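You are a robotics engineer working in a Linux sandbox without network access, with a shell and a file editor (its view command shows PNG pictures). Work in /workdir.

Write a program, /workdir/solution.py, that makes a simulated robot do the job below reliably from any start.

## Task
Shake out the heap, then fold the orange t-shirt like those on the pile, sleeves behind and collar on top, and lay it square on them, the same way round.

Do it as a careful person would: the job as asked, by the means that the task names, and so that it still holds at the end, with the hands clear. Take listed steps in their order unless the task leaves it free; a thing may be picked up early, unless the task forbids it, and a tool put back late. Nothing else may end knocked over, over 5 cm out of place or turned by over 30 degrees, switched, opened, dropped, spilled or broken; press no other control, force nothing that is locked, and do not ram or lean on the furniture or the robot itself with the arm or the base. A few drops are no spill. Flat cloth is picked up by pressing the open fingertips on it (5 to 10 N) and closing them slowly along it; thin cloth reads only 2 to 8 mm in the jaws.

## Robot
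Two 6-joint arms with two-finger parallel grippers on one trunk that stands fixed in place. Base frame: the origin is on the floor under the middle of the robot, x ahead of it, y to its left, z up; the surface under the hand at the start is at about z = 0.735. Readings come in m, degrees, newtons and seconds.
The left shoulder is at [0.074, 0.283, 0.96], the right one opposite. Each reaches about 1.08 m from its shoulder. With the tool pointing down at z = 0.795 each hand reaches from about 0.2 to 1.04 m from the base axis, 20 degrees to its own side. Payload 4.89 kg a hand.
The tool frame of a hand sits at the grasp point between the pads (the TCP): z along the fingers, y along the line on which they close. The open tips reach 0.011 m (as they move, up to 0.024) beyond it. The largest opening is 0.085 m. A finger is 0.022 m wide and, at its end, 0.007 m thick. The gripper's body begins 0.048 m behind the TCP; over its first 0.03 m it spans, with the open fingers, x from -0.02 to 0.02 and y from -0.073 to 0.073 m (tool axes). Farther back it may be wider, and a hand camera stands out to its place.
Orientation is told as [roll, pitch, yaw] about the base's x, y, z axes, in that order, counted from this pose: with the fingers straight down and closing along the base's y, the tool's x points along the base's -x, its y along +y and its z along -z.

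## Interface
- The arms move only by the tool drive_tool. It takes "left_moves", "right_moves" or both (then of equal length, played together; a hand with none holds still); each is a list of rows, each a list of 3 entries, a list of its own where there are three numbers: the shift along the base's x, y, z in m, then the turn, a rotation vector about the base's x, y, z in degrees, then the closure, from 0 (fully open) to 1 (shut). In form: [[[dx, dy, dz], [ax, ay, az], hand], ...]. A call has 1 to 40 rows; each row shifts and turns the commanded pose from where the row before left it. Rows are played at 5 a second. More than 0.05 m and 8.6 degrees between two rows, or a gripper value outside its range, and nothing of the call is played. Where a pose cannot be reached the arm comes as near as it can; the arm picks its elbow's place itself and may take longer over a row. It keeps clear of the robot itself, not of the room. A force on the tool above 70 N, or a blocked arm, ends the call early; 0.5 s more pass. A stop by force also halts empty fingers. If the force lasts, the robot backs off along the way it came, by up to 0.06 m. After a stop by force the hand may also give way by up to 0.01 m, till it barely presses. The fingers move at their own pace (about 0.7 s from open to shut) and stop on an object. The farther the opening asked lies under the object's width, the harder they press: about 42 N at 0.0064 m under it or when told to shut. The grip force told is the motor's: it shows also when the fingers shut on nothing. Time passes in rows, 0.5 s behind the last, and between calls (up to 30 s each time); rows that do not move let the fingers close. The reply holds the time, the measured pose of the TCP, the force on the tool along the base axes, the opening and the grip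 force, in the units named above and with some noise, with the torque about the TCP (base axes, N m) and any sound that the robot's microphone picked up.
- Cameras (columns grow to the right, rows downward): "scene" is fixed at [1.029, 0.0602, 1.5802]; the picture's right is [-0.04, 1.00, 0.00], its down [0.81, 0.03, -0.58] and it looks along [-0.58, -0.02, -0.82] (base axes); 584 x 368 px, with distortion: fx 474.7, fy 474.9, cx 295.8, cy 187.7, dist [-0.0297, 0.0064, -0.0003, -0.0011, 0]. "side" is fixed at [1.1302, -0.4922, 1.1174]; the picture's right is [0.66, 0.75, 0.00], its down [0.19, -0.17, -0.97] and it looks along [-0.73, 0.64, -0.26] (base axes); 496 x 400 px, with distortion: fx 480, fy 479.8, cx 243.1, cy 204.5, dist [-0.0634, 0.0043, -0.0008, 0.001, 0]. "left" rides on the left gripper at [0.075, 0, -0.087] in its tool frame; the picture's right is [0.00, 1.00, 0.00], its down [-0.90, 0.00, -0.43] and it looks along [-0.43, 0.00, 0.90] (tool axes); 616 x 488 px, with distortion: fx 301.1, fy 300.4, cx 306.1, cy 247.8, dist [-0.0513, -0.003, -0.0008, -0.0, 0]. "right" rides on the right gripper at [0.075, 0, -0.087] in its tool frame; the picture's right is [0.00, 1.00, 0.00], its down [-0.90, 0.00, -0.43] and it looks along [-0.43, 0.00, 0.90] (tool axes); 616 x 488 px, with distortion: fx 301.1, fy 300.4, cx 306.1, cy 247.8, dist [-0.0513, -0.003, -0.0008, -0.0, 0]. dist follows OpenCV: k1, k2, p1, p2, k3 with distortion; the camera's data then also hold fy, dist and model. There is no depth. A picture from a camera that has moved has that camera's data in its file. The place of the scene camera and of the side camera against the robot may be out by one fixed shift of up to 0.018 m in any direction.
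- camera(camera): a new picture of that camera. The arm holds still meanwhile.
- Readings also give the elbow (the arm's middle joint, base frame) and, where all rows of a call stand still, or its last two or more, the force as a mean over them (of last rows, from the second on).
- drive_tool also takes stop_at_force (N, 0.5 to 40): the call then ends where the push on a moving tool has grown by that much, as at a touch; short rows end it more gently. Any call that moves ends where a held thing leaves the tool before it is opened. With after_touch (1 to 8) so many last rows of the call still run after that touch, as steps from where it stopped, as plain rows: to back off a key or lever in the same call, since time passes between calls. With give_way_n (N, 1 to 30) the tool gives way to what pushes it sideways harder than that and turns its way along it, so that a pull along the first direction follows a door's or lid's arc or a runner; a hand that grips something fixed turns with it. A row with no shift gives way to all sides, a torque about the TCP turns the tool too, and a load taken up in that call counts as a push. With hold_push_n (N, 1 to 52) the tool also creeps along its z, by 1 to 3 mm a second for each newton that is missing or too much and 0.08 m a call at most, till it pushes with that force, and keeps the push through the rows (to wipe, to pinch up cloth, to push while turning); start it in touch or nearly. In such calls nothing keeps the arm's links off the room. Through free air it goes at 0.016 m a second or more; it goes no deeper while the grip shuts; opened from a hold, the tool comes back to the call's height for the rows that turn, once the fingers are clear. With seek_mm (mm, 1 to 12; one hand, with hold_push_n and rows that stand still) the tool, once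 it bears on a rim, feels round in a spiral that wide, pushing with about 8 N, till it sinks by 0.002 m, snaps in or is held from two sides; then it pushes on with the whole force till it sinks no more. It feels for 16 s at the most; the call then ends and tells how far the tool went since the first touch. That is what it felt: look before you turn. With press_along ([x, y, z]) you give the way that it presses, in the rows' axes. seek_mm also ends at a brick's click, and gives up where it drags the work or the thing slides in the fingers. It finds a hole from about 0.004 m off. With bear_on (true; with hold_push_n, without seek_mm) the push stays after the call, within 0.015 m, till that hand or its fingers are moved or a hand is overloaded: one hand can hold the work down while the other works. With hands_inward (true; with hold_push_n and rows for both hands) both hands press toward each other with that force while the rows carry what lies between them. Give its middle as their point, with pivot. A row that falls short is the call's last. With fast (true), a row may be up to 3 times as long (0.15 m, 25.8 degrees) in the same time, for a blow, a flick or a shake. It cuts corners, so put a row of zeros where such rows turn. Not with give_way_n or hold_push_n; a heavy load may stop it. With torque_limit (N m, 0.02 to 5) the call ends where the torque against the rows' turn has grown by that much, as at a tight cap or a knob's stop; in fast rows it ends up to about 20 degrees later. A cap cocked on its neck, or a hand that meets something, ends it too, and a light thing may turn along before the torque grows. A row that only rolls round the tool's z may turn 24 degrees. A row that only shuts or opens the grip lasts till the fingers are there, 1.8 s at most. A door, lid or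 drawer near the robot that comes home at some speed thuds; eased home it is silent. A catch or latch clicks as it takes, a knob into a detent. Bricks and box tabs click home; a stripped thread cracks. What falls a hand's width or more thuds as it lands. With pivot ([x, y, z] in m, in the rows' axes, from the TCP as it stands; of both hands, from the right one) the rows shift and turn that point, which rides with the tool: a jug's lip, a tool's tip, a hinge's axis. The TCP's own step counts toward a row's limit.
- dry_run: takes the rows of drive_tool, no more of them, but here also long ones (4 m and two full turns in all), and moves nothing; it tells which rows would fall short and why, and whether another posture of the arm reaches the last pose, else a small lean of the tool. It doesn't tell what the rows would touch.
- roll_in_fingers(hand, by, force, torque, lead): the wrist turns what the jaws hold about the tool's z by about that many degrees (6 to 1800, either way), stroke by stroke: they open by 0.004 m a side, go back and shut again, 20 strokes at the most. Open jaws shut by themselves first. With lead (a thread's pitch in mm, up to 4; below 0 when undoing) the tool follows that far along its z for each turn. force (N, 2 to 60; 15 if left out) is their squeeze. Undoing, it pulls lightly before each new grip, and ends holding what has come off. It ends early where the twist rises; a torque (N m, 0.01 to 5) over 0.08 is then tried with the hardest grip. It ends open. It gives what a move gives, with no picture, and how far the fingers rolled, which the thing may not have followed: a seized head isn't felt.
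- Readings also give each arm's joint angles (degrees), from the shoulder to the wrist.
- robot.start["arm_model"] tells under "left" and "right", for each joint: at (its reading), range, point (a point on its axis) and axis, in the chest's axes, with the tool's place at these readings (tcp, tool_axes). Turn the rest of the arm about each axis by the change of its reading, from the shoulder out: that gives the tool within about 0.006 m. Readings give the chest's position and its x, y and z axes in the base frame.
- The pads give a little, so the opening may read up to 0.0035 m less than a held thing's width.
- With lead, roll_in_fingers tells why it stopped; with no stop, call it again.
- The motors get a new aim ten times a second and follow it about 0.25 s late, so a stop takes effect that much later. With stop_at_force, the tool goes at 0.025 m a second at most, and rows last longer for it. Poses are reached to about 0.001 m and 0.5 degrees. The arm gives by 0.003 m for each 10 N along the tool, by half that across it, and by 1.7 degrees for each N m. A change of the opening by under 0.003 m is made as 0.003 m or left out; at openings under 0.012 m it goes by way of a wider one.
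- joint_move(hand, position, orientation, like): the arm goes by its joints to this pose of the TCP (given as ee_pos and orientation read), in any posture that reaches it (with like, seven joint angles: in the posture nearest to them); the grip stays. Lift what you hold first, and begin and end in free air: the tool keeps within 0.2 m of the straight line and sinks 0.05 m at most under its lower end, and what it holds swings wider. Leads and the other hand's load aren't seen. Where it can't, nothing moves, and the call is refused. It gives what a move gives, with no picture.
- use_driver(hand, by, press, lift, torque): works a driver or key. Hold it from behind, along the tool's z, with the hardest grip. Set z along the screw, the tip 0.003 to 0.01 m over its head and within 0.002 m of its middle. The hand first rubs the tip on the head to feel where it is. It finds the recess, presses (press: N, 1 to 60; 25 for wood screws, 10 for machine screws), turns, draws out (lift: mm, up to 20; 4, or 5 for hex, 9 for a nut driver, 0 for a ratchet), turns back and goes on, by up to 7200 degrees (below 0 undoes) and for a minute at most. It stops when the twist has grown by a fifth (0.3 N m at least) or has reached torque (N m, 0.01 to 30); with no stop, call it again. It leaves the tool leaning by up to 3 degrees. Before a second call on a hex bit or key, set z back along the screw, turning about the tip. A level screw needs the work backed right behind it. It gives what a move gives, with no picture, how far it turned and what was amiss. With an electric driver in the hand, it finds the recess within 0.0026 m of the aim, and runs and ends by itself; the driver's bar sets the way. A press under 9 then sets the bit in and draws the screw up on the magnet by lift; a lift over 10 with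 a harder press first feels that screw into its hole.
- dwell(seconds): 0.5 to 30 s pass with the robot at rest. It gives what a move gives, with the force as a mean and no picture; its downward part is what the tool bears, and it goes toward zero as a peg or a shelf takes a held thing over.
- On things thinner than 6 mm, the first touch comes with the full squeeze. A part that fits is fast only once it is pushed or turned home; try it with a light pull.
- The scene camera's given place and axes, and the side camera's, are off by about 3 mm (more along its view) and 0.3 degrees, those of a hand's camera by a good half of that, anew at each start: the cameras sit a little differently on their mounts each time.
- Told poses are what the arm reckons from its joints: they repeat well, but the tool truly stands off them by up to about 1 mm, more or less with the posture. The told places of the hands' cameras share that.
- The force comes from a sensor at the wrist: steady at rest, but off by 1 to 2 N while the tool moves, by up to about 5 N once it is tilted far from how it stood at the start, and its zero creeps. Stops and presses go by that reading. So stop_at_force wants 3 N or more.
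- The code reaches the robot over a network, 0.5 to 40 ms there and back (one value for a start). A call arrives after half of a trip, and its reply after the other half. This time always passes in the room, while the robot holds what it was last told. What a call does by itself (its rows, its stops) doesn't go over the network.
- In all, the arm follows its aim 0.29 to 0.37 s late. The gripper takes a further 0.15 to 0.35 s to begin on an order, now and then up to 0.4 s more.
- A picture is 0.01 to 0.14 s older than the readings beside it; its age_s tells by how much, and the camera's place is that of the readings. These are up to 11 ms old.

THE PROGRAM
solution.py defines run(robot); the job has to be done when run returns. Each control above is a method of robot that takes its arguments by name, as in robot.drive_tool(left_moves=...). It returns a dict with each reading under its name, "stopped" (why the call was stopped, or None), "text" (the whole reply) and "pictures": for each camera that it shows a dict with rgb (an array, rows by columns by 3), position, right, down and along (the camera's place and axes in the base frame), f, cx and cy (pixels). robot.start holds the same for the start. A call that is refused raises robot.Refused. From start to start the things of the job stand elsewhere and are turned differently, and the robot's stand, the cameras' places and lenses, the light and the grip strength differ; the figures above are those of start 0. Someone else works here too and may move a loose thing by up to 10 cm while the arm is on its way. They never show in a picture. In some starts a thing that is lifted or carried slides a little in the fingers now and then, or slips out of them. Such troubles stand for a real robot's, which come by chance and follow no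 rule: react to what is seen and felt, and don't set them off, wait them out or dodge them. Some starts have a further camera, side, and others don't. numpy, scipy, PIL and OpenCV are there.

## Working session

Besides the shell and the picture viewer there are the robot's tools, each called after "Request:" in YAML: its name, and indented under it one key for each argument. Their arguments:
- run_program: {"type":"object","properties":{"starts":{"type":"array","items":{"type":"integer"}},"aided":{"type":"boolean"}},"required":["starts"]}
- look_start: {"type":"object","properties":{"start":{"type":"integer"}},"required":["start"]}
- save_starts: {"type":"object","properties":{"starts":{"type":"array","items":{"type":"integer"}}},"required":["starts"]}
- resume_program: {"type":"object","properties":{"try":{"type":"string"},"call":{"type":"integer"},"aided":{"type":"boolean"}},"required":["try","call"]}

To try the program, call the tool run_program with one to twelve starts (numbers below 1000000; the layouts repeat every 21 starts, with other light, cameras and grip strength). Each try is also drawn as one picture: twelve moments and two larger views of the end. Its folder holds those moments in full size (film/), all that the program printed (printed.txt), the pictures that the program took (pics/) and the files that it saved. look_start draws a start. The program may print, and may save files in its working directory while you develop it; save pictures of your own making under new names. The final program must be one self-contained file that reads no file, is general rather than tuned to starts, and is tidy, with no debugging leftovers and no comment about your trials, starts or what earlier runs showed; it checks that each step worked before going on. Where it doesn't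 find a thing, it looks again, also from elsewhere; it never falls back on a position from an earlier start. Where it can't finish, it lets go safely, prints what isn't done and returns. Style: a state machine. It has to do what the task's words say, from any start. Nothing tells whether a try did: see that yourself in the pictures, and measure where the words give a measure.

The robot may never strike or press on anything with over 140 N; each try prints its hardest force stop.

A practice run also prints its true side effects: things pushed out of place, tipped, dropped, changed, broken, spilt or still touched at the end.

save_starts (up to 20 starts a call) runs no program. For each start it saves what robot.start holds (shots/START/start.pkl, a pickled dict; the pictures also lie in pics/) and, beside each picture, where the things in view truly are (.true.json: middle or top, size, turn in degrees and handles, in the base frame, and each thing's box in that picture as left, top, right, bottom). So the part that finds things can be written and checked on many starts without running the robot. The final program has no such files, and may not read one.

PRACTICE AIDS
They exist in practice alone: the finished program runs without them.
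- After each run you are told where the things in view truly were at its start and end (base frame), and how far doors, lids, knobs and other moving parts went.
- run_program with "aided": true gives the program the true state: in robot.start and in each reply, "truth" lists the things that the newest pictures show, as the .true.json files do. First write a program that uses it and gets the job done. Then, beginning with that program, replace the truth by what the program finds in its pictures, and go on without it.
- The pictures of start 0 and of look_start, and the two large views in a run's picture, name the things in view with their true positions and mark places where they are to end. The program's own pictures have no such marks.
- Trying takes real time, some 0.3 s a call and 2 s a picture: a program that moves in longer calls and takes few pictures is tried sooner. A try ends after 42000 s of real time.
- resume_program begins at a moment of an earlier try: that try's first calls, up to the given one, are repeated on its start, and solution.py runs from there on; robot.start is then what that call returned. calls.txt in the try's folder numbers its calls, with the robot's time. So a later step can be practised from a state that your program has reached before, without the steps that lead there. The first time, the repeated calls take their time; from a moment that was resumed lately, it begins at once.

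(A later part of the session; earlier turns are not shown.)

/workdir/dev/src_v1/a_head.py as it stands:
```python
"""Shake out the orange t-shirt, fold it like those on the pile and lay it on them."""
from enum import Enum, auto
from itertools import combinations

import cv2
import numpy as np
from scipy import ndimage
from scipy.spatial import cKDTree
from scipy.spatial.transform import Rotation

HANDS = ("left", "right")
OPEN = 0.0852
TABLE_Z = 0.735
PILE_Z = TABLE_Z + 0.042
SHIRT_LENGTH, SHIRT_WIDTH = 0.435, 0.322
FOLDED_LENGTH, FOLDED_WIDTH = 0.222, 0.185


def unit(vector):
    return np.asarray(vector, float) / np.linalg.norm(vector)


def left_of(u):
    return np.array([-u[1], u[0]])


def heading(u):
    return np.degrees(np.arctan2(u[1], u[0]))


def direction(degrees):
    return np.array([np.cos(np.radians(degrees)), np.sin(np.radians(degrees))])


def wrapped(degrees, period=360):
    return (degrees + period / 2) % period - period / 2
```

```bash
cd /workdir && ls && ls dev runs && wc -l src/*.py && cat dev/mk.sh && cat dev/hook.py
```

```text
__pycache__
dev
pics
runs
shots
solution.py
src
start0
dev:
base.py
crop.py
e1.py
e2.py
e3.py
e4.py
e5.py
e6.py
e7.py
e8.py
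e9.py
geo.py
hook.py
last.sh
lg.sh
mk.sh
mock.py
mont.py
o.png
o1.png
o2.png
ov.py
piles.py
pk.py
s1.py
sheet.py
sheet_left.png
sheet_right.png
sheet_scene.png
sheet_side.png
src_v1
src_v2
t1.py
t10.py
t11.py
t2.py
t20.py
t21.py
t22.pkl
t22.py
t23.py
t24.py
t25.py
t26.py
t27.py
t3.py
t4.py
t5.py
t6.py
t7.py
t8.py
t9.py
x0.py
x1.py
xs.py

runs:
002_start0
003_start0
003_start2
003_start6
004_start6
005_start6
006_start6
007_start6
008_start6
009_start21
009_start22
009_start23
009_start24
009_start25
009_start26
009_start27
009_start28
009_start29
009_start30
010_start0
010_start5
010_start6
011_start6
012_start6
013_start6
014_start6
015_start6
016_start6
017_start10
017_start12
017_start2
017_start5
017_start7
017_start8
018_start12
019_start12
020_start12
021_start12
   49 src/a_head.py
  232 src/b_see.py
  217 src/c_move.py
  554 src/d_job.py
 1052 total
#!/bin/bash
# mk.sh [extra files]: development build
cd /workdir; cat src/a_head.py src/b_see.py src/c_move.py src/d_job.py dev/hook.py "$@" > solution.py; python3 -m py_compile solution.py; date


# ---- development only
import time as _time, pickle as _pickle
np.set_printoptions(precision=3, suppress=True, linewidth=200)
_log = open('log.txt', 'a')
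def note(*a):
    print(*[round(float(x), 4) if isinstance(x, (float, np.floating)) else x for x in a], file=_log, flush=True)
class _Spy:
    def __init__(s, r):
        s.r = r; s.start = r.start; s.Refused = r.Refused; s.n = 0
    def drive_tool(s, **kw):
        t = _time.time(); L = s.r.drive_tool(**kw); s.n += 1
        hs = [h for h in HANDS if h + '_moves' in kw]
        extra = [l for l in L['text'].split('\n') if ':' not in l[:22] and 'joints allow' not in l]
        note(' #%d t=%.1f r%.0f' % (s.n, L['clock'], _time.time() - t), *[f"{h[0]}{np.array(L[h+'_ee_pos'])}{np.round(L[h+'_orientation']).astype(int)} Fz{L[h+'_force'][2]} o{L[h+'_opening']*1000:.1f} g{L[h+'_gripper_force']:.0f}" for h in hs], L['stopped'] or '', *extra)
        if SNAP and any(kw[h + '_moves'][-1][2] == 1 for h in hs) and L[hs[0] + '_ee_pos'][2] > 0.764:
            s.snap()
        return L
    def snap(s):
        for c in ('side', 'scene'):
            if c in s.start['pictures'] or c == 'scene': s.camera(camera=c, quiet=True)
    def camera(s, quiet=False, **kw):
        L = s.r.camera(**kw); s.n += 1
        for t in L.get('truth') or []:
            if 'orange' in t['name'] and not quiet: note('   truth', {k: v for k, v in t.items() if k in ('top_z', 'own_corners', 'lies_open', 'neck')})
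        return L
    def dry_run(s, **kw):
        L = s.r.dry_run(**kw); s.n += 1
        if 'fall short' in L['text']: note('   dry', L['text'][:260].replace('\n', ' | '))
        return L
    def __getattr__(s, k): return getattr(s.r, k)
SNAP = True
def run(robot):
    spy = _Spy(robot); job = Job(spy)
    if 'setup' in globals(): setup(job)
    job.run(); spy.snap()
```

```bash
cd /workdir && cat src/a_head.py src/b_see.py
```

```text
"""Shake out the orange t-shirt, fold it like those on the pile and lay it on them."""
from collections import Counter
from contextlib import suppress
from dataclasses import dataclass, field, replace
from enum import Enum, auto
from itertools import combinations, product

import cv2
import numpy as np
from scipy import ndimage
from scipy.interpolate import CubicHermiteSpline
from scipy.spatial import cKDTree
from scipy.spatial.transform import Rotation

HANDS = ("left", "right")
OPEN = 0.0852
TABLE_Z = 0.735
PILE_Z = TABLE_Z + 0.042
PILE_TOP = PILE_Z - 0.007  # the height of the top shirt's rounded outline
PACKET_TOP = PILE_Z + 0.018  # likewise for the orange shirt, once it lies folded on the pile
SHIRT_LENGTH, SHIRT_WIDTH = 0.435, 0.322
FOLDED_LENGTH, FOLDED_WIDTH = 0.229, 0.189
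STRIP_WIDTH = 0.17  # narrower than the pile, as the side folds spread when the strip is doubled
X, Y = np.eye(2)


def unit(vector):
    return np.asarray(vector, float) / np.linalg.norm(vector)


def distance(a, b):
    return np.linalg.norm(np.subtract(a, b), axis=-1)


def left_of(u):
    return np.array([-u[1], u[0]])


def heading(u):
    return np.degrees(np.arctan2(u[1], u[0]))


def direction(degrees):
    return np.array([np.cos(np.radians(degrees)), np.sin(np.radians(degrees))])


def wrapped(degrees, period=360):
    return (degrees + period / 2) % period - period / 2


# ---------------------------------------------------------------- seeing

CELL = 0.002
ORIGIN = np.array([0.1, -1.1])
GRID = np.stack(np.mgrid[0:550, 0:950], axis=-1) * CELL + ORIGIN


def cells(points):
    """Row and column indices of table points in a plan view."""
    index = np.round((np.asarray(points) - ORIGIN) / CELL).astype(int)
    return (np.clip(index[..., 0], 0, GRID.shape[0] - 1),
            np.clip(index[..., 1], 0, GRID.shape[1] - 1))


def morph(mask, operation, radius):
    size = 2 * int(round(radius / CELL)) + 1
    disc = cv2.getStructuringElement(cv2.MORPH_ELLIPSE, (size, size))
    return cv2.morphologyEx(mask.astype(np.uint8), operation, disc) > 0


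def largest(mask):
    """The largest patch of a mask, without holes."""
    labels, count = ndimage.label(mask)
    if not count:
        return mask
    return ndimage.binary_fill_holes(labels == 1 + np.argmax(np.bincount(labels.ravel())[1:]))


def normals_of(line, span=1):
    """Unit normals along a line of points, to the right of its course."""
    course = np.roll(line, -span, axis=0) - np.roll(line, span, axis=0)
    return course[:, ::-1] * [1, -1] / (np.linalg.norm(course, axis=1, keepdims=True) + 1e-9)


class Plan:
    """A hand camera's picture, redrawn as seen from straight above for things at height z."""

    def __init__(self, picture, z, opening=OPEN):
        ray = np.dstack([GRID, np.full(GRID.shape[:2], z)]) - picture["position"]
        depth = np.maximum(ray @ picture["along"], 1e-3)
        x = np.clip(ray @ picture["right"] / depth, -1.5, 1.5)
        y = np.clip(ray @ picture["down"] / depth, -1.5, 1.5)
        k1, k2, p1, p2, k3 = picture.get("dist", np.zeros(5))
        r2 = x * x + y * y
        radial = 1 + r2 * (k1 + r2 * (k2 + r2 * k3))
        column = x * radial + 2 * p1 * x * y + p2 * (r2 + 2 * x * x)
        row = y * radial + p1 * (r2 + 2 * y * y) + 2 * p2 * x * y
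        column = (column * picture["f"] + picture["cx"]).astype(np.float32)
        row = (row * picture.get("fy", picture["f"]) + picture["cy"]).astype(np.float32)
        rgb = cv2.GaussianBlur(np.asarray(picture["rgb"], np.float32), (0, 0), 0.8)
        self.rgb = cv2.remap(rgb, column, row, cv2.INTER_LINEAR, borderMode=cv2.BORDER_REPLICATE)
        finger_row = 0.11 if opening > 0.08 else 0.05
        behind_fingers = (y > 0.6) | ((y > finger_row) & (np.abs(x) > 8 * opening / 2 - 0.07))
        self.seen = ((column > 1) & (column < rgb.shape[1] - 2) & (row > 1) & (row < rgb.shape[0] - 2)
                     & (r2 < 2.2) & ~behind_fingers)
        log = np.log(self.rgb + 4)
        self.warmth = log[..., 0] - log[..., 2]
        self.orange = self.warmth + 0.4 * log[..., 0]
        self.warm = self.seen & (self.warmth > 0.15) & (log[..., 1] - log[..., 2] > 0.06)

    def table_edge(self, axis, band, span, covered):
        """Where the wood ends along an axis, going from span[0] to span[1] at the farthest."""
        along = np.arange(span[0], span[1], CELL * np.sign(span[1] - span[0]))
        points = np.stack(np.meshgrid(along, np.arange(*band, CELL), indexing="ij"), axis=-1)
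        index = cells(points[..., ::-1] if axis else points)
        ignored = ~self.seen[index] | covered[index] | (self.warmth[index] < -0.2)
        profile = np.ma.median(np.ma.masked_where(ignored, self.warmth[index]), axis=1)
        drop = np.ma.filled(profile[:-8] - profile[8:], 0)
        steep = np.flatnonzero(drop > max(0.12, 0.6 * drop.max()))
        return along[steep[0] + 6] if len(steep) else span[1]

    def shirt(self):
        """The patch that is clearly more orange than the wood around it, or None."""
        if self.warm.sum() < 5000:
            return None
        smooth = np.where(self.warm, cv2.GaussianBlur(self.orange, (0, 0), 3), 0)
        mask = largest(smooth > np.sort(smooth[self.warm])[-1500] - 0.12)
        for _ in range(4):
            wood = (self.warm & ~morph(mask, cv2.MORPH_DILATE, 0.012)).astype(np.float32)
            if not wood.any() or not 0.002 < mask.sum() * CELL ** 2 < 0.2:
                return None
            share = cv2.blur(wood, (101, 101))
            ground = np.where(share > 0.02, cv2.blur(self.orange * wood, (101, 101)) / (share + 1e-6),
                              np.median(self.orange[wood > 0]))
            cloth = self.seen & (self.orange > (ground + np.median(self.orange[mask])) / 2)
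            labels = ndimage.label(morph(morph(cloth, cv2.MORPH_OPEN, CELL), cv2.MORPH_CLOSE, 0.006))[0]
            mask = largest(np.isin(labels, labels[mask]) & (labels > 0))
        if not 0.01 < mask.sum() * CELL ** 2 < 0.2:
            return None
        contrast = np.median(self.orange[mask]) - np.percentile(self.orange[wood > 0], 80)
        return Patch(mask, self) if contrast > 0.2 else None

    def pile(self):
        """The blue top of the pile, or None."""
        blue = self.seen & (self.warmth < -0.25)
        if blue.sum() * CELL ** 2 < 0.008:
            return None
        blue = self.seen & (self.warmth < 0.45 * np.median(self.warmth[blue]))
        return Patch(largest(morph(blue, cv2.MORPH_OPEN, CELL)), self)

    def confirms(self, patch, spot):
        """Whether the shirt's outline around a spot is still about where an earlier view had it."""
        inside, outside = (cells(patch.outline + offset * patch.normals) for offset in (-0.012, 0.02))
        usable = ((distance(patch.outline, spot) < 0.12) & self.seen[inside] & self.seen[outside]
                  & patch.mask[inside] & ~patch.mask[outside])
        step = (self.orange[inside] - self.orange[outside])[usable]
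        return len(step) < 10 or np.mean(step > 0.15) > 0.55


class Patch:
    """A thing's area in a plan view."""

    def __init__(self, mask, plan):
        self.mask, self.plan = mask, plan
        self.points = GRID[mask]
        self.centre = self.points.mean(axis=0)
        self.area = len(self.points) * CELL ** 2
        contours = cv2.findContours(mask.astype(np.uint8), cv2.RETR_EXTERNAL, cv2.CHAIN_APPROX_NONE)[0]
        line = max(contours, key=len)[:, 0, ::-1] * CELL + ORIGIN
        normals = normals_of(line, 3)
        normals *= np.sign(np.sum(normals * (line - self.centre)))
        true_edge = morph(plan.seen, cv2.MORPH_ERODE, 0.004)[cells(line)]
        self.whole = true_edge.mean() > 0.995
        self.outline, self.normals = (line + normals * CELL / 2)[true_edge], normals[true_edge]

    def inward(self, point, radius=0.025):
        """The direction from a point of the outline into the cloth."""
        near = self.points[distance(self.points, point) < radius]
        return unit(near.mean(axis=0) - point)

    def rim(self, start, way):
        """Where the patch ends, going from a point within it."""
        offset = self.points - start
        ahead = np.sort(offset[np.abs(offset @ left_of(way)) < 0.008] @ way)
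        return start + way * (ahead[-4] + CELL / 2 if len(ahead) > 4 else 0)

    def shape(self, origin, u):
        """The outline's points and normals as (along u, to its left) from an origin."""
        axes = np.column_stack([u, left_of(u)])
        return np.hstack([(self.outline - origin) @ axes, self.normals @ axes])

    def corners(self):
        hull = cv2.convexHull(self.outline.astype(np.float32))
        return cv2.approxPolyDP(hull, 0.006, True)[:, 0].astype(float)

    def print_spot(self):
        """The middle of the pale print on the shirt's front, or None if it does not show."""
        plan, inner = self.plan, morph(self.mask, cv2.MORPH_ERODE, 0.008)
        pale = inner & (plan.warmth < 0.5 * np.median(plan.warmth[inner])) & (
            plan.rgb[..., 1] > 1.2 * np.median(plan.rgb[..., 1][inner]))
        return GRID[largest(pale)].mean(axis=0) if pale.sum() * CELL ** 2 > 0.0015 else None


def outline(left, right=None):
    """Points and outward normals all round a shape, from the corners of its left and mirrored right half."""
    corners = np.vstack([left, np.array(right or left)[-2::-1] * [1, -1]])
    run = np.r_[0, np.cumsum(np.linalg.norm(np.diff(corners, axis=0), axis=1))]
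    steps = np.arange(0, run[-1], 0.004)
    line = np.column_stack([np.interp(steps, run, corners[:, k]) for k in (0, 1)])
    return np.hstack([line, normals_of(line)])


# Shapes as (toward the collar, to the left): the shirt from between its neck points, the pile from its middle.
COLLAR = [(-0.015, 0), (-0.011, 0.035), (0, 0.052)]
OPEN_SIDE = COLLAR + [(-0.045, 0.135), (-0.1, 0.195), (-0.17, 0.195), (-0.177, 0.16),
                      (-SHIRT_LENGTH, SHIRT_WIDTH / 2), (-SHIRT_LENGTH, 0)]
FOLDED_SIDE = COLLAR + [(-0.017, STRIP_WIDTH / 2), (-SHIRT_LENGTH, STRIP_WIDTH / 2), (-SHIRT_LENGTH, 0)]
FLAT, HALF_FOLDED, STRIP = outline(OPEN_SIDE), outline(OPEN_SIDE, FOLDED_SIDE), outline(FOLDED_SIDE)
HEM = FLAT[FLAT[:, 0] < 0.13 - SHIRT_LENGTH]
PILE = outline([(0.096, 0), (0.099, 0.025), (0.107, 0.049), (0.095, 0.066), (0.086, 0.09), (0, 0.088),
                (-0.101, 0.082), (-0.107, 0.06), (-0.11, 0)])


class Fit:
    """A shape laid on a patch's outline; error is their mean distance, capped point by point."""

    def __init__(self, patch, shape, origin, u, weight=1.0):
        self.patch, self.shape = patch, shape
        self.origin, self.u = np.array(origin, float), unit(u)
        tree = cKDTree(np.hstack([patch.outline, 0.01 * patch.normals]))
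        for slack in np.geomspace(0.03, 0.004, 14):
            axes = np.vstack([self.u, left_of(self.u)])
            points, normals = self.origin + shape[:, :2] @ axes, shape[:, 2:] @ axes
            gap = patch.outline[tree.query(np.hstack([points, 0.01 * normals]))[1]] - points
            apart = np.linalg.norm(gap, axis=1)
            seen = patch.plan.seen[cells(points)]
            trust = weight * seen / (1 + (apart / slack) ** 2)
            pivot = np.average(points, axis=0, weights=trust + 1e-9)
            arm = points - pivot
            lever = np.column_stack([normals, arm[:, 0] * normals[:, 1] - arm[:, 1] * normals[:, 0]])
            step = np.linalg.solve((lever.T * trust) @ lever + np.diag([0.5, 0.5, 0.01]),
                                   (lever.T * trust) @ np.sum(gap * normals, axis=1))
            turn = Rotation.from_rotvec([0, 0, step[2]]).as_matrix()[:2, :2]
            self.origin, self.u = pivot + step[:2] + turn @ (self.origin - pivot), turn @ self.u
        self.v = left_of(self.u)
        self.error = np.where(seen, np.minimum(apart, 0.03), 0.005).mean()

    def at(self, along, across):
        return self.origin + along * self.u + across * self.v

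    def near(self, along, across):
        """A point of the shape, placed by the stretch of outline around it."""
        weight = np.exp(-np.sum((self.shape[:, :2] - [along, across]) ** 2, axis=1) / (2 * 0.07 ** 2))
        return Fit(self.patch, self.shape, self.origin, self.u, weight).at(along, across)


def best(fits):
    return min(fits, key=lambda fit: fit.error, default=None)


def fit_whole(patch, shape, print_spot=None):
    """A shape laid on a patch, whichever way that is turned; a shirt's print has to lie on its chest."""
    middle = shape[:, :2].mean(axis=0)
    ways = (direction(angle) for angle in range(0, 360, 30))
    fits = [Fit(patch, shape, patch.centre - middle[0] * u - middle[1] * left_of(u), u) for u in ways]
    if print_spot is not None:
        for fit in fits:
            fit.error += max(np.linalg.norm(fit.at(-0.165, 0) - print_spot) - 0.02, 0)
    return best(fits)


def fit_hem(patch):
    """The hem with the lower part of both side seams, or None."""
    fits = []
    for a, b in combinations(patch.corners(), 2):
        if abs(distance(a, b) - SHIRT_WIDTH) < 0.06:
            u = left_of(unit(a - b))
            u = u * np.sign(u @ (patch.centre - a) + 1e-9)
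            fits.append(Fit(patch, HEM, (a + b) / 2 + SHIRT_LENGTH * u, u))
    fit = best(fits)
    return fit if fit and fit.error < 0.0055 else None
```

```bash
cd /workdir && cat src/c_move.py
```

```text
# ---------------------------------------------------------------- moving

SHOULDER = {"left": np.array([0.06, 0.42, 0.96]), "right": np.array([0.06, -0.42, 0.96])}
SIDE = {"left": 1, "right": -1}
TIP = 0.024                                  # how far the shut fingertips reach beyond the TCP
CAMERA = np.array([-0.075, 0, 0.087 + TIP])  # from the fingertips, with the fingers pointing down
LEANS = np.stack(np.mgrid[-60:61:2, -60:61:2], axis=-1).reshape(-1, 2).astype(float)


class Trouble(Exception):
    """A step did not go as planned."""


class OutOfReach(Trouble):
    """A move was not begun, as the arms cannot make it."""


def other(hand):
    return HANDS[1 - HANDS.index(hand)]


def leaning(lean):
    """The turn that points the fingers from straight down toward `lean`, by its length in degrees."""
    lean = np.asarray(lean, float)
    return Rotation.from_rotvec(np.stack([lean[..., 1], -lean[..., 0], 0 * lean[..., 0]], -1), degrees=True)


def turned(yaw, lean=(0, 0)):
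    return leaning(lean) * Rotation.from_euler("z", yaw, degrees=True)


def leans(easy=(0, 0), barred=(0, 0)):
    """Extra leans, the least first: toward `easy` they count little, and none goes toward `barred`."""
    allowed = LEANS[LEANS @ np.asarray(barred) < 1]
    cost = np.sum(allowed ** 2, axis=1) - 0.85 * np.maximum(allowed @ np.asarray(easy), 0) ** 2
    return allowed[np.argsort(cost, kind="stable")]


def leans_along(way, most):
    """Extra leans, the least first, all along one line."""
    return np.outer(sorted(range(-most, most + 1, 2), key=abs), way)


def closing_yaw(way, near):
    """The yaw, within a quarter turn of `near`, at which the fingers close along `way`."""
    return near + wrapped(heading(way) - 90 - near, 180)


def finger_reach(opening):
    """How far the fingertips reach beyond the TCP at an opening."""
    return np.sqrt(0.0571 ** 2 - (opening / 2 - 0.0052) ** 2) - 0.0322


@dataclass
class Leg:
    """A straight piece of a path: the hands' goals, their opening, the longest row and the fewest rows."""
    poses: dict = field(default_factory=dict)
    opening: float = None
    step: float = 0.048
    rows: int = 1


@dataclass
class Pinch:
    """Where and how one hand takes up flat cloth; `place` is the TCP's with the open tips on it."""
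    hand: str
    spot: np.ndarray
    yaw: float
    opening: float
    place: np.ndarray
    turn: Rotation


def over(pinches, height):
    poses = {p.hand: (p.place + p.turn.apply([0, 0, height]), p.turn) for p in pinches}
    return Leg(poses, opening=pinches[0].opening)


def approach(pinches):
    return [over(pinches, 0.16), over(pinches, 0.07)]


class Arms:
    """Both arms, driven along legs."""

    def __init__(self, robot):
        self.robot, self.reading = robot, robot.start
        self.aim = {hand: self.measured(hand) for hand in HANDS}
        self.opening = {hand: self.reading[hand + "_opening"] for hand in HANDS}
        self.holding = []       # the pinches by which cloth is held
        self.wall_y = -np.inf   # the arms stay to the left of this

    def measured(self, hand):
        turn = Rotation.from_euler("xyz", self.reading[hand + "_orientation"], degrees=True)
        return np.array(self.reading[hand + "_ee_pos"], float), turn

    def tip(self, hand):
        place, turn = self.aim[hand]
        return place - turn.apply([0, 0, TIP])

    def has_cloth(self, hand):
        return self.reading[hand + "_opening"] > 0.0008

    def in_reach(self, hand, tip, turn):
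        """Whether the arm is neither stretched out, nor folded onto its own base, nor at the wall."""
        fingers = turn.apply([0, 0, -1])
        wrist = tip - (TIP + 0.242) * fingers - SHOULDER[hand]
        radius = np.linalg.norm(wrist[..., :2], axis=-1)
        angle = np.arctan2(wrist[..., 1], wrist[..., 0]) + SIDE[hand] * np.arcsin(0.133 / np.maximum(radius, 0.14))
        out = np.stack([np.cos(angle), np.sin(angle), 0 * angle], axis=-1)
        link = np.cross(np.cross([0, 0, 1], out), fingers)
        forearm_end = wrist + 0.1 * link / np.linalg.norm(link, axis=-1, keepdims=True)
        forearm_out = np.sum(forearm_end * out, axis=-1)
        rightmost = np.minimum(SHOULDER[hand][1] + np.minimum(forearm_out * out[..., 1], wrist[..., 1]) - 0.085,
                               (tip + turn.apply(CAMERA))[..., 1] - 0.04)
        return ((np.hypot(forearm_out, forearm_end[..., 2]) < 0.803) & (radius > 0.275)
                & (fingers[..., 2] < -0.45) & (rightmost > self.wall_y))

    def pose(self, hand, spot, height, turn, extra=leans()):
        """The TCP's place and turn with the shut fingertips over a spot, leaning more only where reach demands."""
        tip = np.array([*spot, TABLE_Z + height])
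        if not self.in_reach(hand, tip, turn):
            turns = leaning(extra) * turn
            good = np.flatnonzero(self.in_reach(hand, tip, turns))
            if not len(good):
                raise OutOfReach(f"the {hand} hand cannot reach {np.round(tip, 2)}")
            turn = turns[int(good[0])]
        return tip + turn.apply([0, 0, TIP]), turn

    def pinch(self, hand, spot, yaw, opening, floor=0.0, tilt=(0, 0)):
        """A pinch on cloth that lies `floor` above the table; the hand leans only so that both tips touch."""
        turn = self.pose(hand, spot, floor + 0.03, turned(yaw, tilt), leans_along(direction(yaw), 30))[1]
        up = turn.apply([0, 0, 1])
        clearance = finger_reach(opening) * up[2] + 0.011 * np.linalg.norm(up[:2]) - 0.0005
        place = np.array([*(spot + 0.012 * up[:2]), TABLE_Z + floor + clearance])
        return Pinch(hand, np.array(spot), yaw, opening, place, turn)

    def shifted(self, hands, shift):
        return {hand: (self.aim[hand][0] + shift, self.aim[hand][1]) for hand in hands}

    def rows(self, legs, whole=False):
        """The rows for each hand that the legs move, and the aims and openings after them."""
        hands = [hand for hand in HANDS if any(hand in leg.poses for leg in legs)]
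        aim, opening, rows = dict(self.aim), dict(self.opening), {hand: [] for hand in hands}
        for leg in legs:
            goal = {**aim, **leg.poses}
            shifts = {hand: goal[hand][0] - aim[hand][0] for hand in hands}
            turns = {hand: (goal[hand][1] * aim[hand][1].inv()).as_rotvec(degrees=True) for hand in hands}
            count = 1 if whole else int(np.ceil(max(
                leg.rows, *(np.linalg.norm(shift) / leg.step for shift in shifts.values()),
                *(np.linalg.norm(turn) / 8.4 for turn in turns.values()))))
            for hand in hands:
                if leg.opening is not None and hand in leg.poses:
                    opening[hand] = leg.opening
                closure = float(np.clip(1 - opening[hand] / OPEN, 0, 1))
                rows[hand] += [[(shifts[hand] / count).tolist(), (turns[hand] / count).tolist(), closure]] * count
            aim = goal
        return rows, aim, opening

    def can(self, legs):
        """Whether the arms can follow the legs without meeting the robot or their limits."""
        rows = self.rows(legs, whole=True)[0]
        return "fall short" not in self.robot.dry_run(**{hand + "_moves": rows[hand] for hand in rows})["text"]

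    def choose(self, plan, options):
        """The first option whose legs, given by `plan`, the arms can follow."""
        for option in options:
            with suppress(Trouble):
                if self.can(plan(option)):
                    return option
        raise OutOfReach("the arms cannot make the move")

    def go(self, *legs, **options):
        """Follow the legs; lost cloth, or an early end other than an asked-for touch, is trouble."""
        rows, aim, opening = self.rows(legs)
        for first in range(0, len(next(iter(rows.values()))), 40):
            moves = {hand + "_moves": rows[hand][first:first + 40] for hand in rows}
            self.reading = self.robot.drive_tool(**moves, **options)
            short = "out of reach" in self.reading["text"]
            if self.reading["stopped"] or short:
                aim = {**self.aim, **{hand: self.measured(hand) for hand in rows}}
                break
        self.aim, self.opening = aim, opening
        self.check_hold()
        if short or (self.reading["stopped"] and "stop_at_force" not in options):
            raise Trouble(f"a move ended early ({self.reading['stopped'] or 'out of reach'})")

    def check_hold(self):
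        for p in self.holding:
            if not self.has_cloth(p.hand):
                raise Trouble(f"the {p.hand} hand holds no cloth")

    def view(self, hand, z):
        picture = self.robot.camera(camera=hand)["pictures"][hand]
        return Plan(picture, z, self.opening[hand])

    def take(self, pinches):
        """From just above the cloth: press the open fingertips on it and close them along it."""
        hands = [p.hand for p in pinches]
        rest = {hand: self.reading[hand + "_force"][2] for hand in hands}
        self.go(over(pinches, 0.012), replace(over(pinches, 0.0), rows=2))
        for _ in range(5):
            push = {hand: self.reading[hand + "_force"][2] - rest[hand] for hand in hands}
            if all(4 < force < 11 for force in push.values()):
                break
            self.go(Leg({hand: self.shifted([hand], [0, 0, (push[hand] - 7) / 3500])[hand] for hand in hands}))
        wide = pinches[0].opening
        self.holding = pinches
        self.go(*(Leg(self.shifted(hands, [0, 0, finger_reach(opening) - finger_reach(wide)]), opening)
                  for opening in (np.linspace(wide, 0, 4)[1:] if wide > 0.045 else [0.0])), Leg())

    def release(self, away=(0, 0), opening=0.024):
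        """Open a little and rise off the cloth, drawing `away` from it."""
        hands, self.holding = [p.hand for p in self.holding], []
        self.go(Leg(self.shifted(hands, 0), opening=opening, rows=2), Leg(self.shifted(hands, [*away, 0.05])))
```

```bash
cd /workdir && sed -n 1,420p src/d_job.py
```

```text
# ---------------------------------------------------------------- the job

class State(Enum):
    SURVEY = auto()
    INSPECT = auto()
    SHAKE_OUT = auto()
    PULL_NEARER = auto()
    SPREAD = auto()
    FOLD_RIGHT = auto()
    FOLD_LEFT = auto()
    LOCATE_PILE = auto()
    FETCH_PILE = auto()
    STACK = auto()
    PAT = auto()
    RETURN_PILE = auto()
    CHECK = auto()
    TAKE_BACK = auto()
    RECOVER = auto()
    FINISH = auto()
    END = auto()


TRIES = {State.INSPECT: 50, State.SHAKE_OUT: 12, State.SPREAD: 10, State.TAKE_BACK: 3, State.RECOVER: 12}
SEARCH_SPOTS = np.array([(0.6, 0.15), (0.55, -0.35), (0.75, -0.1), (0.65, -0.6), (0.45, -0.05)])

GRIP_SPAN = 0.104  # between the pinches that double the strip: far enough in to hold the tucked sides too

# The lay on the pile: fingertips along it from its middle, above it, and the share of the hands' final lean.
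LAY_PATH = ((0.115, 0.235, 0), (0.085, 0.195, 0), (0.01, 0.135, 0.4), (-0.055, 0.07, 0.85), (-0.082, 0.03, 1),
            (-0.082, 0.03, 1), (-0.087, 0.09, 1))
# The hands' final lean along the pile, and the tilt of each toward the other.
LAY_POSTURES = list(product((0, -8, -16, -24, -32), ((12, 12), (20, 12), (28, 8), (24, 22))))


class Job:
    def __init__(self, robot):
        self.robot, self.arms = robot, Arms(robot)
        self.visits = Counter()
        self.hem_x = self.lane_y = None     # where the open shirt is to lie
        self.where = SEARCH_SPOTS[0]        # where to look for the shirt first
        self.shirt = self.fit = None        # the shirt as last seen, and the shape laid on it
        self.pile = self.pile_home = None   # the pile as last seen, and as it stood if it has been fetched
        self.shakes, self.stacked = 0, False

    def run(self):
        state = self.first
        while state is not State.END:
            note("==", state.name)
            self.visits[state] += 1
            if self.visits[state] > TRIES.get(state, 6):
                print(f"{state.name} has been tried too often.")
                state = State.FINISH
            try:
                state = getattr(self, state.name.lower())()
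            except (Trouble, self.robot.Refused) as trouble:
                print(f"{state.name}: {trouble}")
                note("!!", trouble)
                state = State.END if state is State.FINISH else State.RECOVER
        print("The shirt lies folded on the pile." if self.stacked else
              "Not done: the shirt does not lie neatly folded on the pile.")

    first = State.SURVEY

    # ---- looking

    def look_pose(self, hand, spot, height):
        """A pose that has a spot in the middle of the picture's free part, or as near to that as reach allows."""
        toward_middle = unit([0.6, -0.1 * SIDE[hand]] - spot)
        for shift, lean in product(np.arange(0, 0.6, 0.04), sorted(range(-39, 46, 3), key=lambda lean: abs(lean + 12))):
            ahead = height * np.mean(np.tan(np.radians([lean - 14, lean + 32])))
            camera = np.array([*(spot + shift * toward_middle - ahead * X), TABLE_Z + height])
            tip = camera - leaning(lean * X).apply(CAMERA)
            if self.arms.in_reach(hand, tip, leaning(lean * X)):
                return self.arms.pose(hand, tip[:2], tip[2] - TABLE_Z, leaning(lean * X))
        raise OutOfReach(f"the {hand} camera cannot be brought over {np.round(spot, 2)}")

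    def parked(self, hand):
        return Leg({hand: self.arms.pose(hand, [0.52, SIDE[hand] * 0.38], 0.32, turned(0))}, OPEN)

    def travel(self, poses):
        """Open the hands and take them to poses, clear of the table and of each other; the rest is parked."""
        arms = self.arms

        def rise(hands, upright=False):
            turns = {hand: arms.aim[hand][1] for hand in hands if arms.tip(hand)[2] < TABLE_Z + 0.13}
            return Leg({hand: arms.pose(hand, arms.tip(hand)[:2], 0.14, turned(turn.as_euler("xyz", degrees=True)[2]) if upright else turn)
                        for hand, turn in turns.items()})

        parked = {hand: self.parked(hand) for hand in HANDS}
        goal = Leg({**parked["left"].poses, **parked["right"].poses, **poses}, OPEN)
        ways = [[rise(HANDS)], [rise(HANDS, True)]]
        for first, upright in product(HANDS, (False, True)):
            second = other(first)
            ways += [[rise(HANDS, upright), parked[first], parked[second]],
                     [rise([first], upright), parked[first], rise([second]), parked[second]]]
        arms.go(*arms.choose(lambda way: way + [goal], ways), goal)

    def look_at(self, spot, height, z):
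        hand = "left" if spot[1] > -0.08 else "right"
        self.travel({hand: self.look_pose(hand, spot, height)})
        return self.arms.view(hand, z)

    def find(self, thing, spot, height, z):
        """The whole outline of a thing from above; where it is not at the spot, look from other places."""
        spots, found = [spot, *SEARCH_SPOTS], []
        while spots and len(found) < 3:
            patch = thing(self.look_at(spots.pop(0), height, z))
            if patch and patch.whole:
                return patch
            if patch:
                found.append(patch)
                spots.insert(0, patch.outline.min(axis=0) / 2 + patch.outline.max(axis=0) / 2 + 0.02 * X)
            height = 0.64
        if not found:
            raise Trouble(f"the {thing.__name__} is not to be seen")
        return max(found, key=lambda patch: patch.area)

    def find_pile(self, spot):
        fit = fit_whole(self.find(Plan.pile, spot, 0.42, PILE_TOP), PILE)
        note("pile", fit.origin, heading(fit.u), fit.error)
        if fit.error > 0.005:
            raise Trouble("the pile's outline is not clear")
        self.pile = fit

    def on_pile(self, points, margin=0.0):
        offset = np.abs((points - self.pile.origin) @ np.column_stack([self.pile.u, self.pile.v]))
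        return np.all(offset < np.array([FOLDED_LENGTH, FOLDED_WIDTH]) / 2 + margin, axis=-1)

    def shirt_on_pile(self):
        return self.on_pile(self.shirt.points, -0.02).sum() * CELL ** 2 > 0.003

    # ---- handling

    def pick(self, plan, options):
        """Take the shirt by the first option whose pinches and legs, given by `plan`, the arms can follow."""
        arms = self.arms

        def rehearsal(way):
            pinches, legs = plan(way[1])
            if any(self.on_pile(p.spot, 0.03) for p in pinches):
                raise OutOfReach("the pile is in the way")
            return way[0] + approach(pinches) + [over(pinches, 0.003)] + legs

        parking = [Leg({**self.parked("left").poses, **self.parked("right").poses})]
        detour, option = arms.choose(rehearsal, [(detour, option) for option in options for detour in ([], parking)])
        note("option", option, len(detour))
        pinches = plan(option)[0]
        arms.go(*detour, *approach(pinches))
        if not all(arms.view(p.hand, TABLE_Z + 0.004).confirms(self.shirt, p.spot) for p in pinches):
            raise Trouble("the shirt has been moved")
        arms.take(pinches)
        return option

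    def pick_and_move(self, plan, options):
        self.arms.go(*plan(self.pick(plan, options))[1])

    def corner_pinch(self, hand, corner, near_yaw, twist=0):
        """A pinch that closes from a corner of the shirt into the cloth."""
        way = self.shirt.inward(corner)
        depth = 0.012 + 0.004 * (self.visits[State.RECOVER] % 3)
        return self.arms.pinch(hand, corner + depth * way, closing_yaw(way, near_yaw) + twist, 0.042)

    def corners_to_shake_by(self):
        """The two corners that lie farthest apart, as the left and the right hand would take them.

        If the shirt already lies stretched between them, the corner that is farthest aside replaces one in turn.
        """
        def left_first(pair):
            return sorted(pair, key=lambda corner: -corner @ direction(60))

        corners = [corner for corner in self.shirt.corners() if not self.on_pile(corner, 0.045)]
        if len(corners) < 2:
            raise Trouble("the shirt has no free corners")
        ends = left_first(max(combinations(corners, 2), key=lambda pair: distance(*pair)))
        aside = np.abs((corners - ends[0]) @ left_of(unit(ends[1] - ends[0])))
        if distance(*ends) < 0.42 or aside.max() < 0.1:
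            return ends
        free = corners[np.argmax(aside)]
        ends = [end for end in ends if distance(end, free) > 0.18]
        return left_first([ends[self.shakes % len(ends)], free])

    def carried(self, pinches, middle, height, turn, span, **leg):
        """Both pinches at a height, `span` apart around a middle, turned together from how they lay."""
        across = span / 2 * direction(heading(pinches[0].spot - pinches[1].spot) + turn)
        return Leg({p.hand: self.arms.pose(p.hand, middle + sign * across, height, turned(p.yaw + turn), leans(X))
                    for p, sign in zip(pinches, (1, -1))}, **leg)

    def hoist(self, pinches, middle, height, turn, span):
        """Legs that raise both pinches and bring them round to hang the shirt over a middle."""
        start = (pinches[0].spot + pinches[1].spot) / 2
        lying = distance(pinches[0].spot, pinches[1].spot)
        return [self.carried(pinches, start + (middle - start) * share, height * rise, turn * share,
                             lying + (span - lying) * share)
                for share, rise in ((0, 0.25), (0.3, 0.55), (0.65, 0.85), (1, 1))]

    def fold_under(self, side, offsets, lifts, pull):
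        """Lift the shirt along a fold line so that its side hangs, and lay it down on that side."""
        fit, shirt, arms = self.fit, self.shirt, self.arms
        out = side * fit.v
        shoulder = shirt.rim(fit.near(0, 0) - 0.06 * fit.u + offsets[0] * out, fit.u) - 0.014 * fit.u
        corner = fit.near(-SHIRT_LENGTH, side * SHIRT_WIDTH / 2)
        hem = shirt.rim(corner - (SHIRT_WIDTH / 2 - offsets[1]) * out + 0.05 * fit.u, -fit.u) + 0.015 * fit.u
        lifts = np.array(lifts)

        def plan(option):
            roll, far = option
            pinches = [arms.pinch(hand, spot, heading(fit.u), 0.035) for hand, spot in ((far, shoulder), (other(far), hem))]

            def held(inward, heights, share, step):
                return Leg({p.hand: arms.pose(p.hand, p.spot - d * out, h, leaning(-share * roll * out) * p.turn, leans(fit.u))
                            for p, d, h in zip(pinches, np.broadcast_to(inward, 2), np.broadcast_to(heights, 2))},
                           step=step)

            return pinches, [held(0.3 * lifts, 0.5 * lifts, 0.3, 0.04), held(0.95 * lifts, lifts, 0.7, 0.04), Leg(),
                             held((0.07, 0.06), (0.09, 0.08), 0.85, 0.03), held(0.01, 0.03, 1, 0.03),
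                             held(-pull, (0.016, 0.014), 1, 0.03)]

        nearer = sorted(HANDS, key=lambda hand: distance(shoulder + 0.05 * out, SHOULDER[hand][:2]))
        self.pick_and_move(plan, list(product((35, 25, 12), nearer)))
        arms.release(0.022 * out)
        self.where = fit.at(-SHIRT_LENGTH / 2, 0)
        return State.INSPECT

    def doubled(self, spot, u, height, tilts, lean=0, step=0.048):
        """Both hands on the fold of the doubled strip, keeping it taut; they may lean only along the strip."""
        poses = {}
        for hand, tilt in zip(HANDS, tilts):
            out = SIDE[hand] * left_of(u)
            turn = leaning(lean * u) * turned(heading(u) - SIDE[hand] * 90, (2 - tilt) * out)
            poses[hand] = self.arms.pose(hand, spot + (GRIP_SPAN / 2 + 0.003) * out, height, turn, leans_along(u, 40))
        return Leg(poses, step=step)

    def lay(self, posture, margin=0.0):
        """Legs that lay the doubled strip on the pile, open and rise; a margin rehearses them with less room."""
        lean, tilts = posture
        legs = [self.doubled(self.pile.at(along - share * margin, 0), self.pile.u, PILE_Z - TABLE_Z + height,
                             np.array(tilts) - 100 * margin, share * lean, 0.03)
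                for along, height, share in LAY_PATH]
        legs[-2].opening, legs[-2].rows = 0.035, 2
        return legs

    def follow_pile(self):
        """With the doubled strip hanging before the pile: whether the pile is found elsewhere than thought."""
        rear, fits = PILE[PILE[:, 0] < 0.02], []
        for hand in HANDS:
            patch = self.arms.view(hand, PILE_TOP).pile()
            if patch:
                starts = (self.pile.origin, patch.centre, patch.centre + 0.04 * self.pile.u)
                fits.append(best(Fit(patch, rear, origin, self.pile.u) for origin in starts))
        note("follow", [(fit.origin - self.pile.origin, round(heading(fit.u) - heading(self.pile.u), 1), round(fit.error, 4)) for fit in fits])
        fit = best(fits)
        if not fit:
            raise Trouble("the pile is no longer to be seen")
        moved = distance(fit.origin, self.pile.origin) > 0.015 or fit.u @ self.pile.u < np.cos(np.radians(6))
        if moved:
            self.pile = fit
        return moved

    def slide_pile(self, goal, u):
        """Slide the pile to a place and heading, with the open right fingers low against one of its long sides.

        It follows the fingers only while it is pushed square to that side, so the way is a gentle curve.
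        """
        pile, arms = self.pile, self.arms
        way = pile.v * np.sign((goal - pile.origin) @ pile.v)
        ahead = (goal - pile.origin) @ way
        aside = np.clip((goal - pile.origin) @ left_of(way), -1.2 * ahead ** 2, 1.2 * ahead ** 2)
        turn = np.clip(wrapped(heading(u) - heading(pile.u)), -120 * ahead, 120 * ahead)
        curve = CubicHermiteSpline([0, 1], [pile.origin, pile.origin + ahead * way + aside * left_of(way)],
                                   [ahead * way, ahead * direction(heading(way) + turn)])
        yaw = closing_yaw(pile.u, heading(-way))

        def behind(share, gap, height, step=0.048):
            push = unit(curve(share, 1))
            hand = turned(yaw + wrapped(heading(push) - heading(way)), 30 * push)
            spot = curve(share) - (FOLDED_WIDTH / 2 + 0.007 + gap) * push
            return Leg({"right": arms.pose("right", spot, height, hand, leans_along(push, 40))}, step=step)

        self.travel(behind(0, 0.035, 0.16).poses)
        arms.go(behind(0, 0.035, 0.0, 0.03), behind(0, 0, 0.0, 0.015),
                *(behind(share, 0, 0.0, 0.02) for share in np.linspace(0, 1, 9)[1:]),
                behind(1, 0.03, 0.0), behind(1, 0.04, 0.16))

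    # ---- states

    def survey(self):
        """Find the table's edges, the pile and the heap, and choose a free lane for folding."""
        arms = self.arms
        self.travel({"left": self.look_pose("left", np.array([0.53, 0.15]), 0.6),
                     "right": self.look_pose("right", np.array([0.44, -0.35]), 0.6)})
        left, right = (arms.view(hand, TABLE_Z) for hand in HANDS)
        sightings = [shirt for shirt in (left.shirt(), right.shirt()) if shirt]
        if sightings:
            self.where = max(sightings, key=lambda shirt: shirt.area).centre
        pile = arms.view("right", PILE_TOP).pile()
        self.pile = fit_whole(pile, PILE) if pile and pile.whole else None
        if not self.pile or self.pile.error > 0.003:
            self.find_pile(pile.centre if pile else SEARCH_SPOTS[1])
        covered = np.any([shirt.mask for shirt in sightings] + [self.on_pile(GRID, 0.03)], axis=0)
        near_edge = right.table_edge(0, (-0.5, 0.1), (0.55, 0.12), covered)
        left_edge = left.table_edge(1, (0.42, 0.8), (0.1, 0.75), covered)
        arms.wall_y = right.table_edge(1, (0.4, 0.7), (self.pile.origin[1] - 0.12, -1.08), covered)
        self.hem_x = max(near_edge + 0.035, 0.34)
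        self.lane_y = max(min(0.0, left_edge - 0.26), self.pile.patch.outline[:, 1].max() + 0.28)
        note("edges", near_edge, left_edge, arms.wall_y, "lane", self.hem_x, self.lane_y, "pile", self.pile.origin, heading(self.pile.u))
        return State.INSPECT

    def inspect(self):
        """Look at the shirt and tell from its outline what it needs next."""
        self.shirt = self.find(Plan.shirt, self.where, 0.6 if self.shakes else 0.42, TABLE_Z + 0.004)
        self.where = self.shirt.centre
        state = State.CHECK if self.shirt_on_pile() else self.next_on_table()
        return State.RETURN_PILE if self.pile_home and state is not State.LOCATE_PILE else state

    def next_on_table(self):
        shirt, print_spot = self.shirt, self.shirt.print_spot()
        stages = ((STRIP, 0.06, State.LOCATE_PILE), (HALF_FOLDED, 0.095, State.FOLD_LEFT), (FLAT, 0.125, State.FOLD_RIGHT))
        for shape, least_area, state in stages:
            self.fit = fit = fit_whole(shirt, shape, print_spot)
            note(state.name, "area", shirt.area, "error", fit.error, fit.origin, heading(fit.u), "print", print_spot, np.percentile(shirt.shape(fit.origin, fit.u)[:, :2], [0.5, 99.5], axis=0).T.ravel())
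            if print_spot is not None and fit.error < 0.007 and shirt.area > least_area and abs(heading(fit.u)) < 20:
                return state
        return State.SPREAD if self.shakes and fit_hem(shirt) else State.SHAKE_OUT

    def shake_out(self):
        """Take the heap by two corners, stretch it, shake it and draw it over the table."""
        arms, corners = self.arms, self.corners_to_shake_by()
        x = max(self.hem_x, 0.38)
        hang = np.array([x + 0.13, self.lane_y])
        span = max(distance(*corners) - 0.024, 0.25)

        def turn(pinches):
            return wrapped(90 - heading(pinches[0].spot - pinches[1].spot))

        def plan(twists):
            near_yaw = (heading(corners[0] - corners[1]) - 90) / 2
            pinches = [self.corner_pinch(*each, near_yaw, twist) for each, twist in zip(zip(HANDS, corners), twists)]
            return pinches, self.hoist(pinches, hang, 0.52, turn(pinches), span)

        def held(x, height, span, **leg):
            return self.carried(arms.holding, np.array([x, self.lane_y]), height, turn(arms.holding), span, **leg)

        try:
            self.pick_and_move(plan, [(0, 0), (25, 0), (-25, 0), (0, 180), (180, 0)])
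        except OutOfReach:
            return State.PULL_NEARER
        arms.go(held(hang[0], 0.52, 0.62, step=0.02), stop_at_force=4)
        span = arms.tip("left")[1] - arms.tip("right")[1] - 0.015
        note("span", span)
        arms.go(*(held(hang[0] + reach, 0.52, span, step=0.15) for reach in (0, 0.09, -0.05, 0.09, -0.05, 0)), fast=True)
        arms.go(held(x, 0.44, span), Leg(rows=2), held(x, 0.38, span), held(x + 0.33, 0.04, span - 0.01))
        arms.release()
        self.shakes += 1
        self.where = np.array([x + 0.22, self.lane_y])
        return State.INSPECT

    def pull_nearer(self):
        """One hand cannot reach its corner: the other hand draws that corner toward it."""
        corners = dict(zip(HANDS, self.corners_to_shake_by()))
        far = max(HANDS, key=lambda hand: distance(corners[hand], SHOULDER[hand][:2]))
        hand, start = other(far), corners[far]
        way = np.array([self.hem_x + 0.22, self.lane_y + SIDE[far] * 0.2]) - start
        goal = start + unit(way) * min(np.linalg.norm(way), 0.3)

        def plan(twist):
            p = self.corner_pinch(hand, start, 0, twist)
            stops = ((p.spot, 0.06), ((p.spot + goal) / 2, 0.12), (goal, 0.025))
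            return [p], [Leg({hand: self.arms.pose(hand, spot, height, p.turn)}) for spot, height in stops]

        self.travel({})
        self.pick_and_move(plan, (0, 25, -25, 180))
        self.arms.release()
        self.where = (goal + corners[hand]) / 2
        return State.INSPECT

    def spread(self):
        """Hang the shirt by its hem corners and draw it over the table, front up and collar away."""
        shirt, arms, hem = self.shirt, self.arms, fit_hem(self.shirt)
        back_up = shirt.print_spot() is None and shirt.area > 0.125
        spots = [shirt.rim(hem.near(-SHIRT_LENGTH, side * SHIRT_WIDTH / 2) - side * 0.011 * hem.v + 0.03 * hem.u, -hem.u)
                 + 0.006 * hem.u for side in ((-1, 1) if back_up else (1, -1))]
        span = distance(*spots) - 0.002

        def plan(sideways):
            """Where the hands would have to cross, they swap corners and lay the shirt sideways first."""
            left, right = spots[::-1] if sideways else spots
            swing = wrapped(heading(left - right) - 90)
            if abs(swing) > 115:
                raise Trouble("the arms would cross")
            turn = -90 * sideways - swing
            end, u = (np.array([self.hem_x + 0.25, self.lane_y - 0.2]), Y) if sideways else (np.array([self.hem_x + 0.02, self.lane_y]), X)
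            pinches = [arms.pinch(hand, spot, closing_yaw(hem.u, -turn / 2 - SIDE[hand] * 20), 0.03)
                       for hand, spot in zip(HANDS, (left, right))]
            path = ((0.45, 0.41), (0.3, 0.27), (0.04, 0.04), (0, 0.02))
            return pinches, self.hoist(pinches, end + 0.46 * u, 0.47, turn, span) + [Leg(rows=3)] + [
                self.carried(pinches, end + reach * u, height, turn, span) for reach, height in path]

        try:
            self.pick_and_move(plan, (False, True))
        except OutOfReach:
            return State.SHAKE_OUT
        arms.release(opening=0.04)
        self.where = np.array([self.hem_x + SHIRT_LENGTH / 2, self.lane_y])
        return State.INSPECT

    def fold_right(self):
        return self.fold_under(-1, (0.07, 0.078), (0.17, 0.12), 0.035)

    def fold_left(self):
        return self.fold_under(1, (0.079, 0.084), (0.145, 0.115), 0.008)

    def locate_pile(self):
        self.find_pile(self.pile.origin)
        return State.STACK

    def fetch_pile(self):
        """Both hands cannot get over the pile: slide it next to the strip, for the time being."""
        pile = self.pile
```

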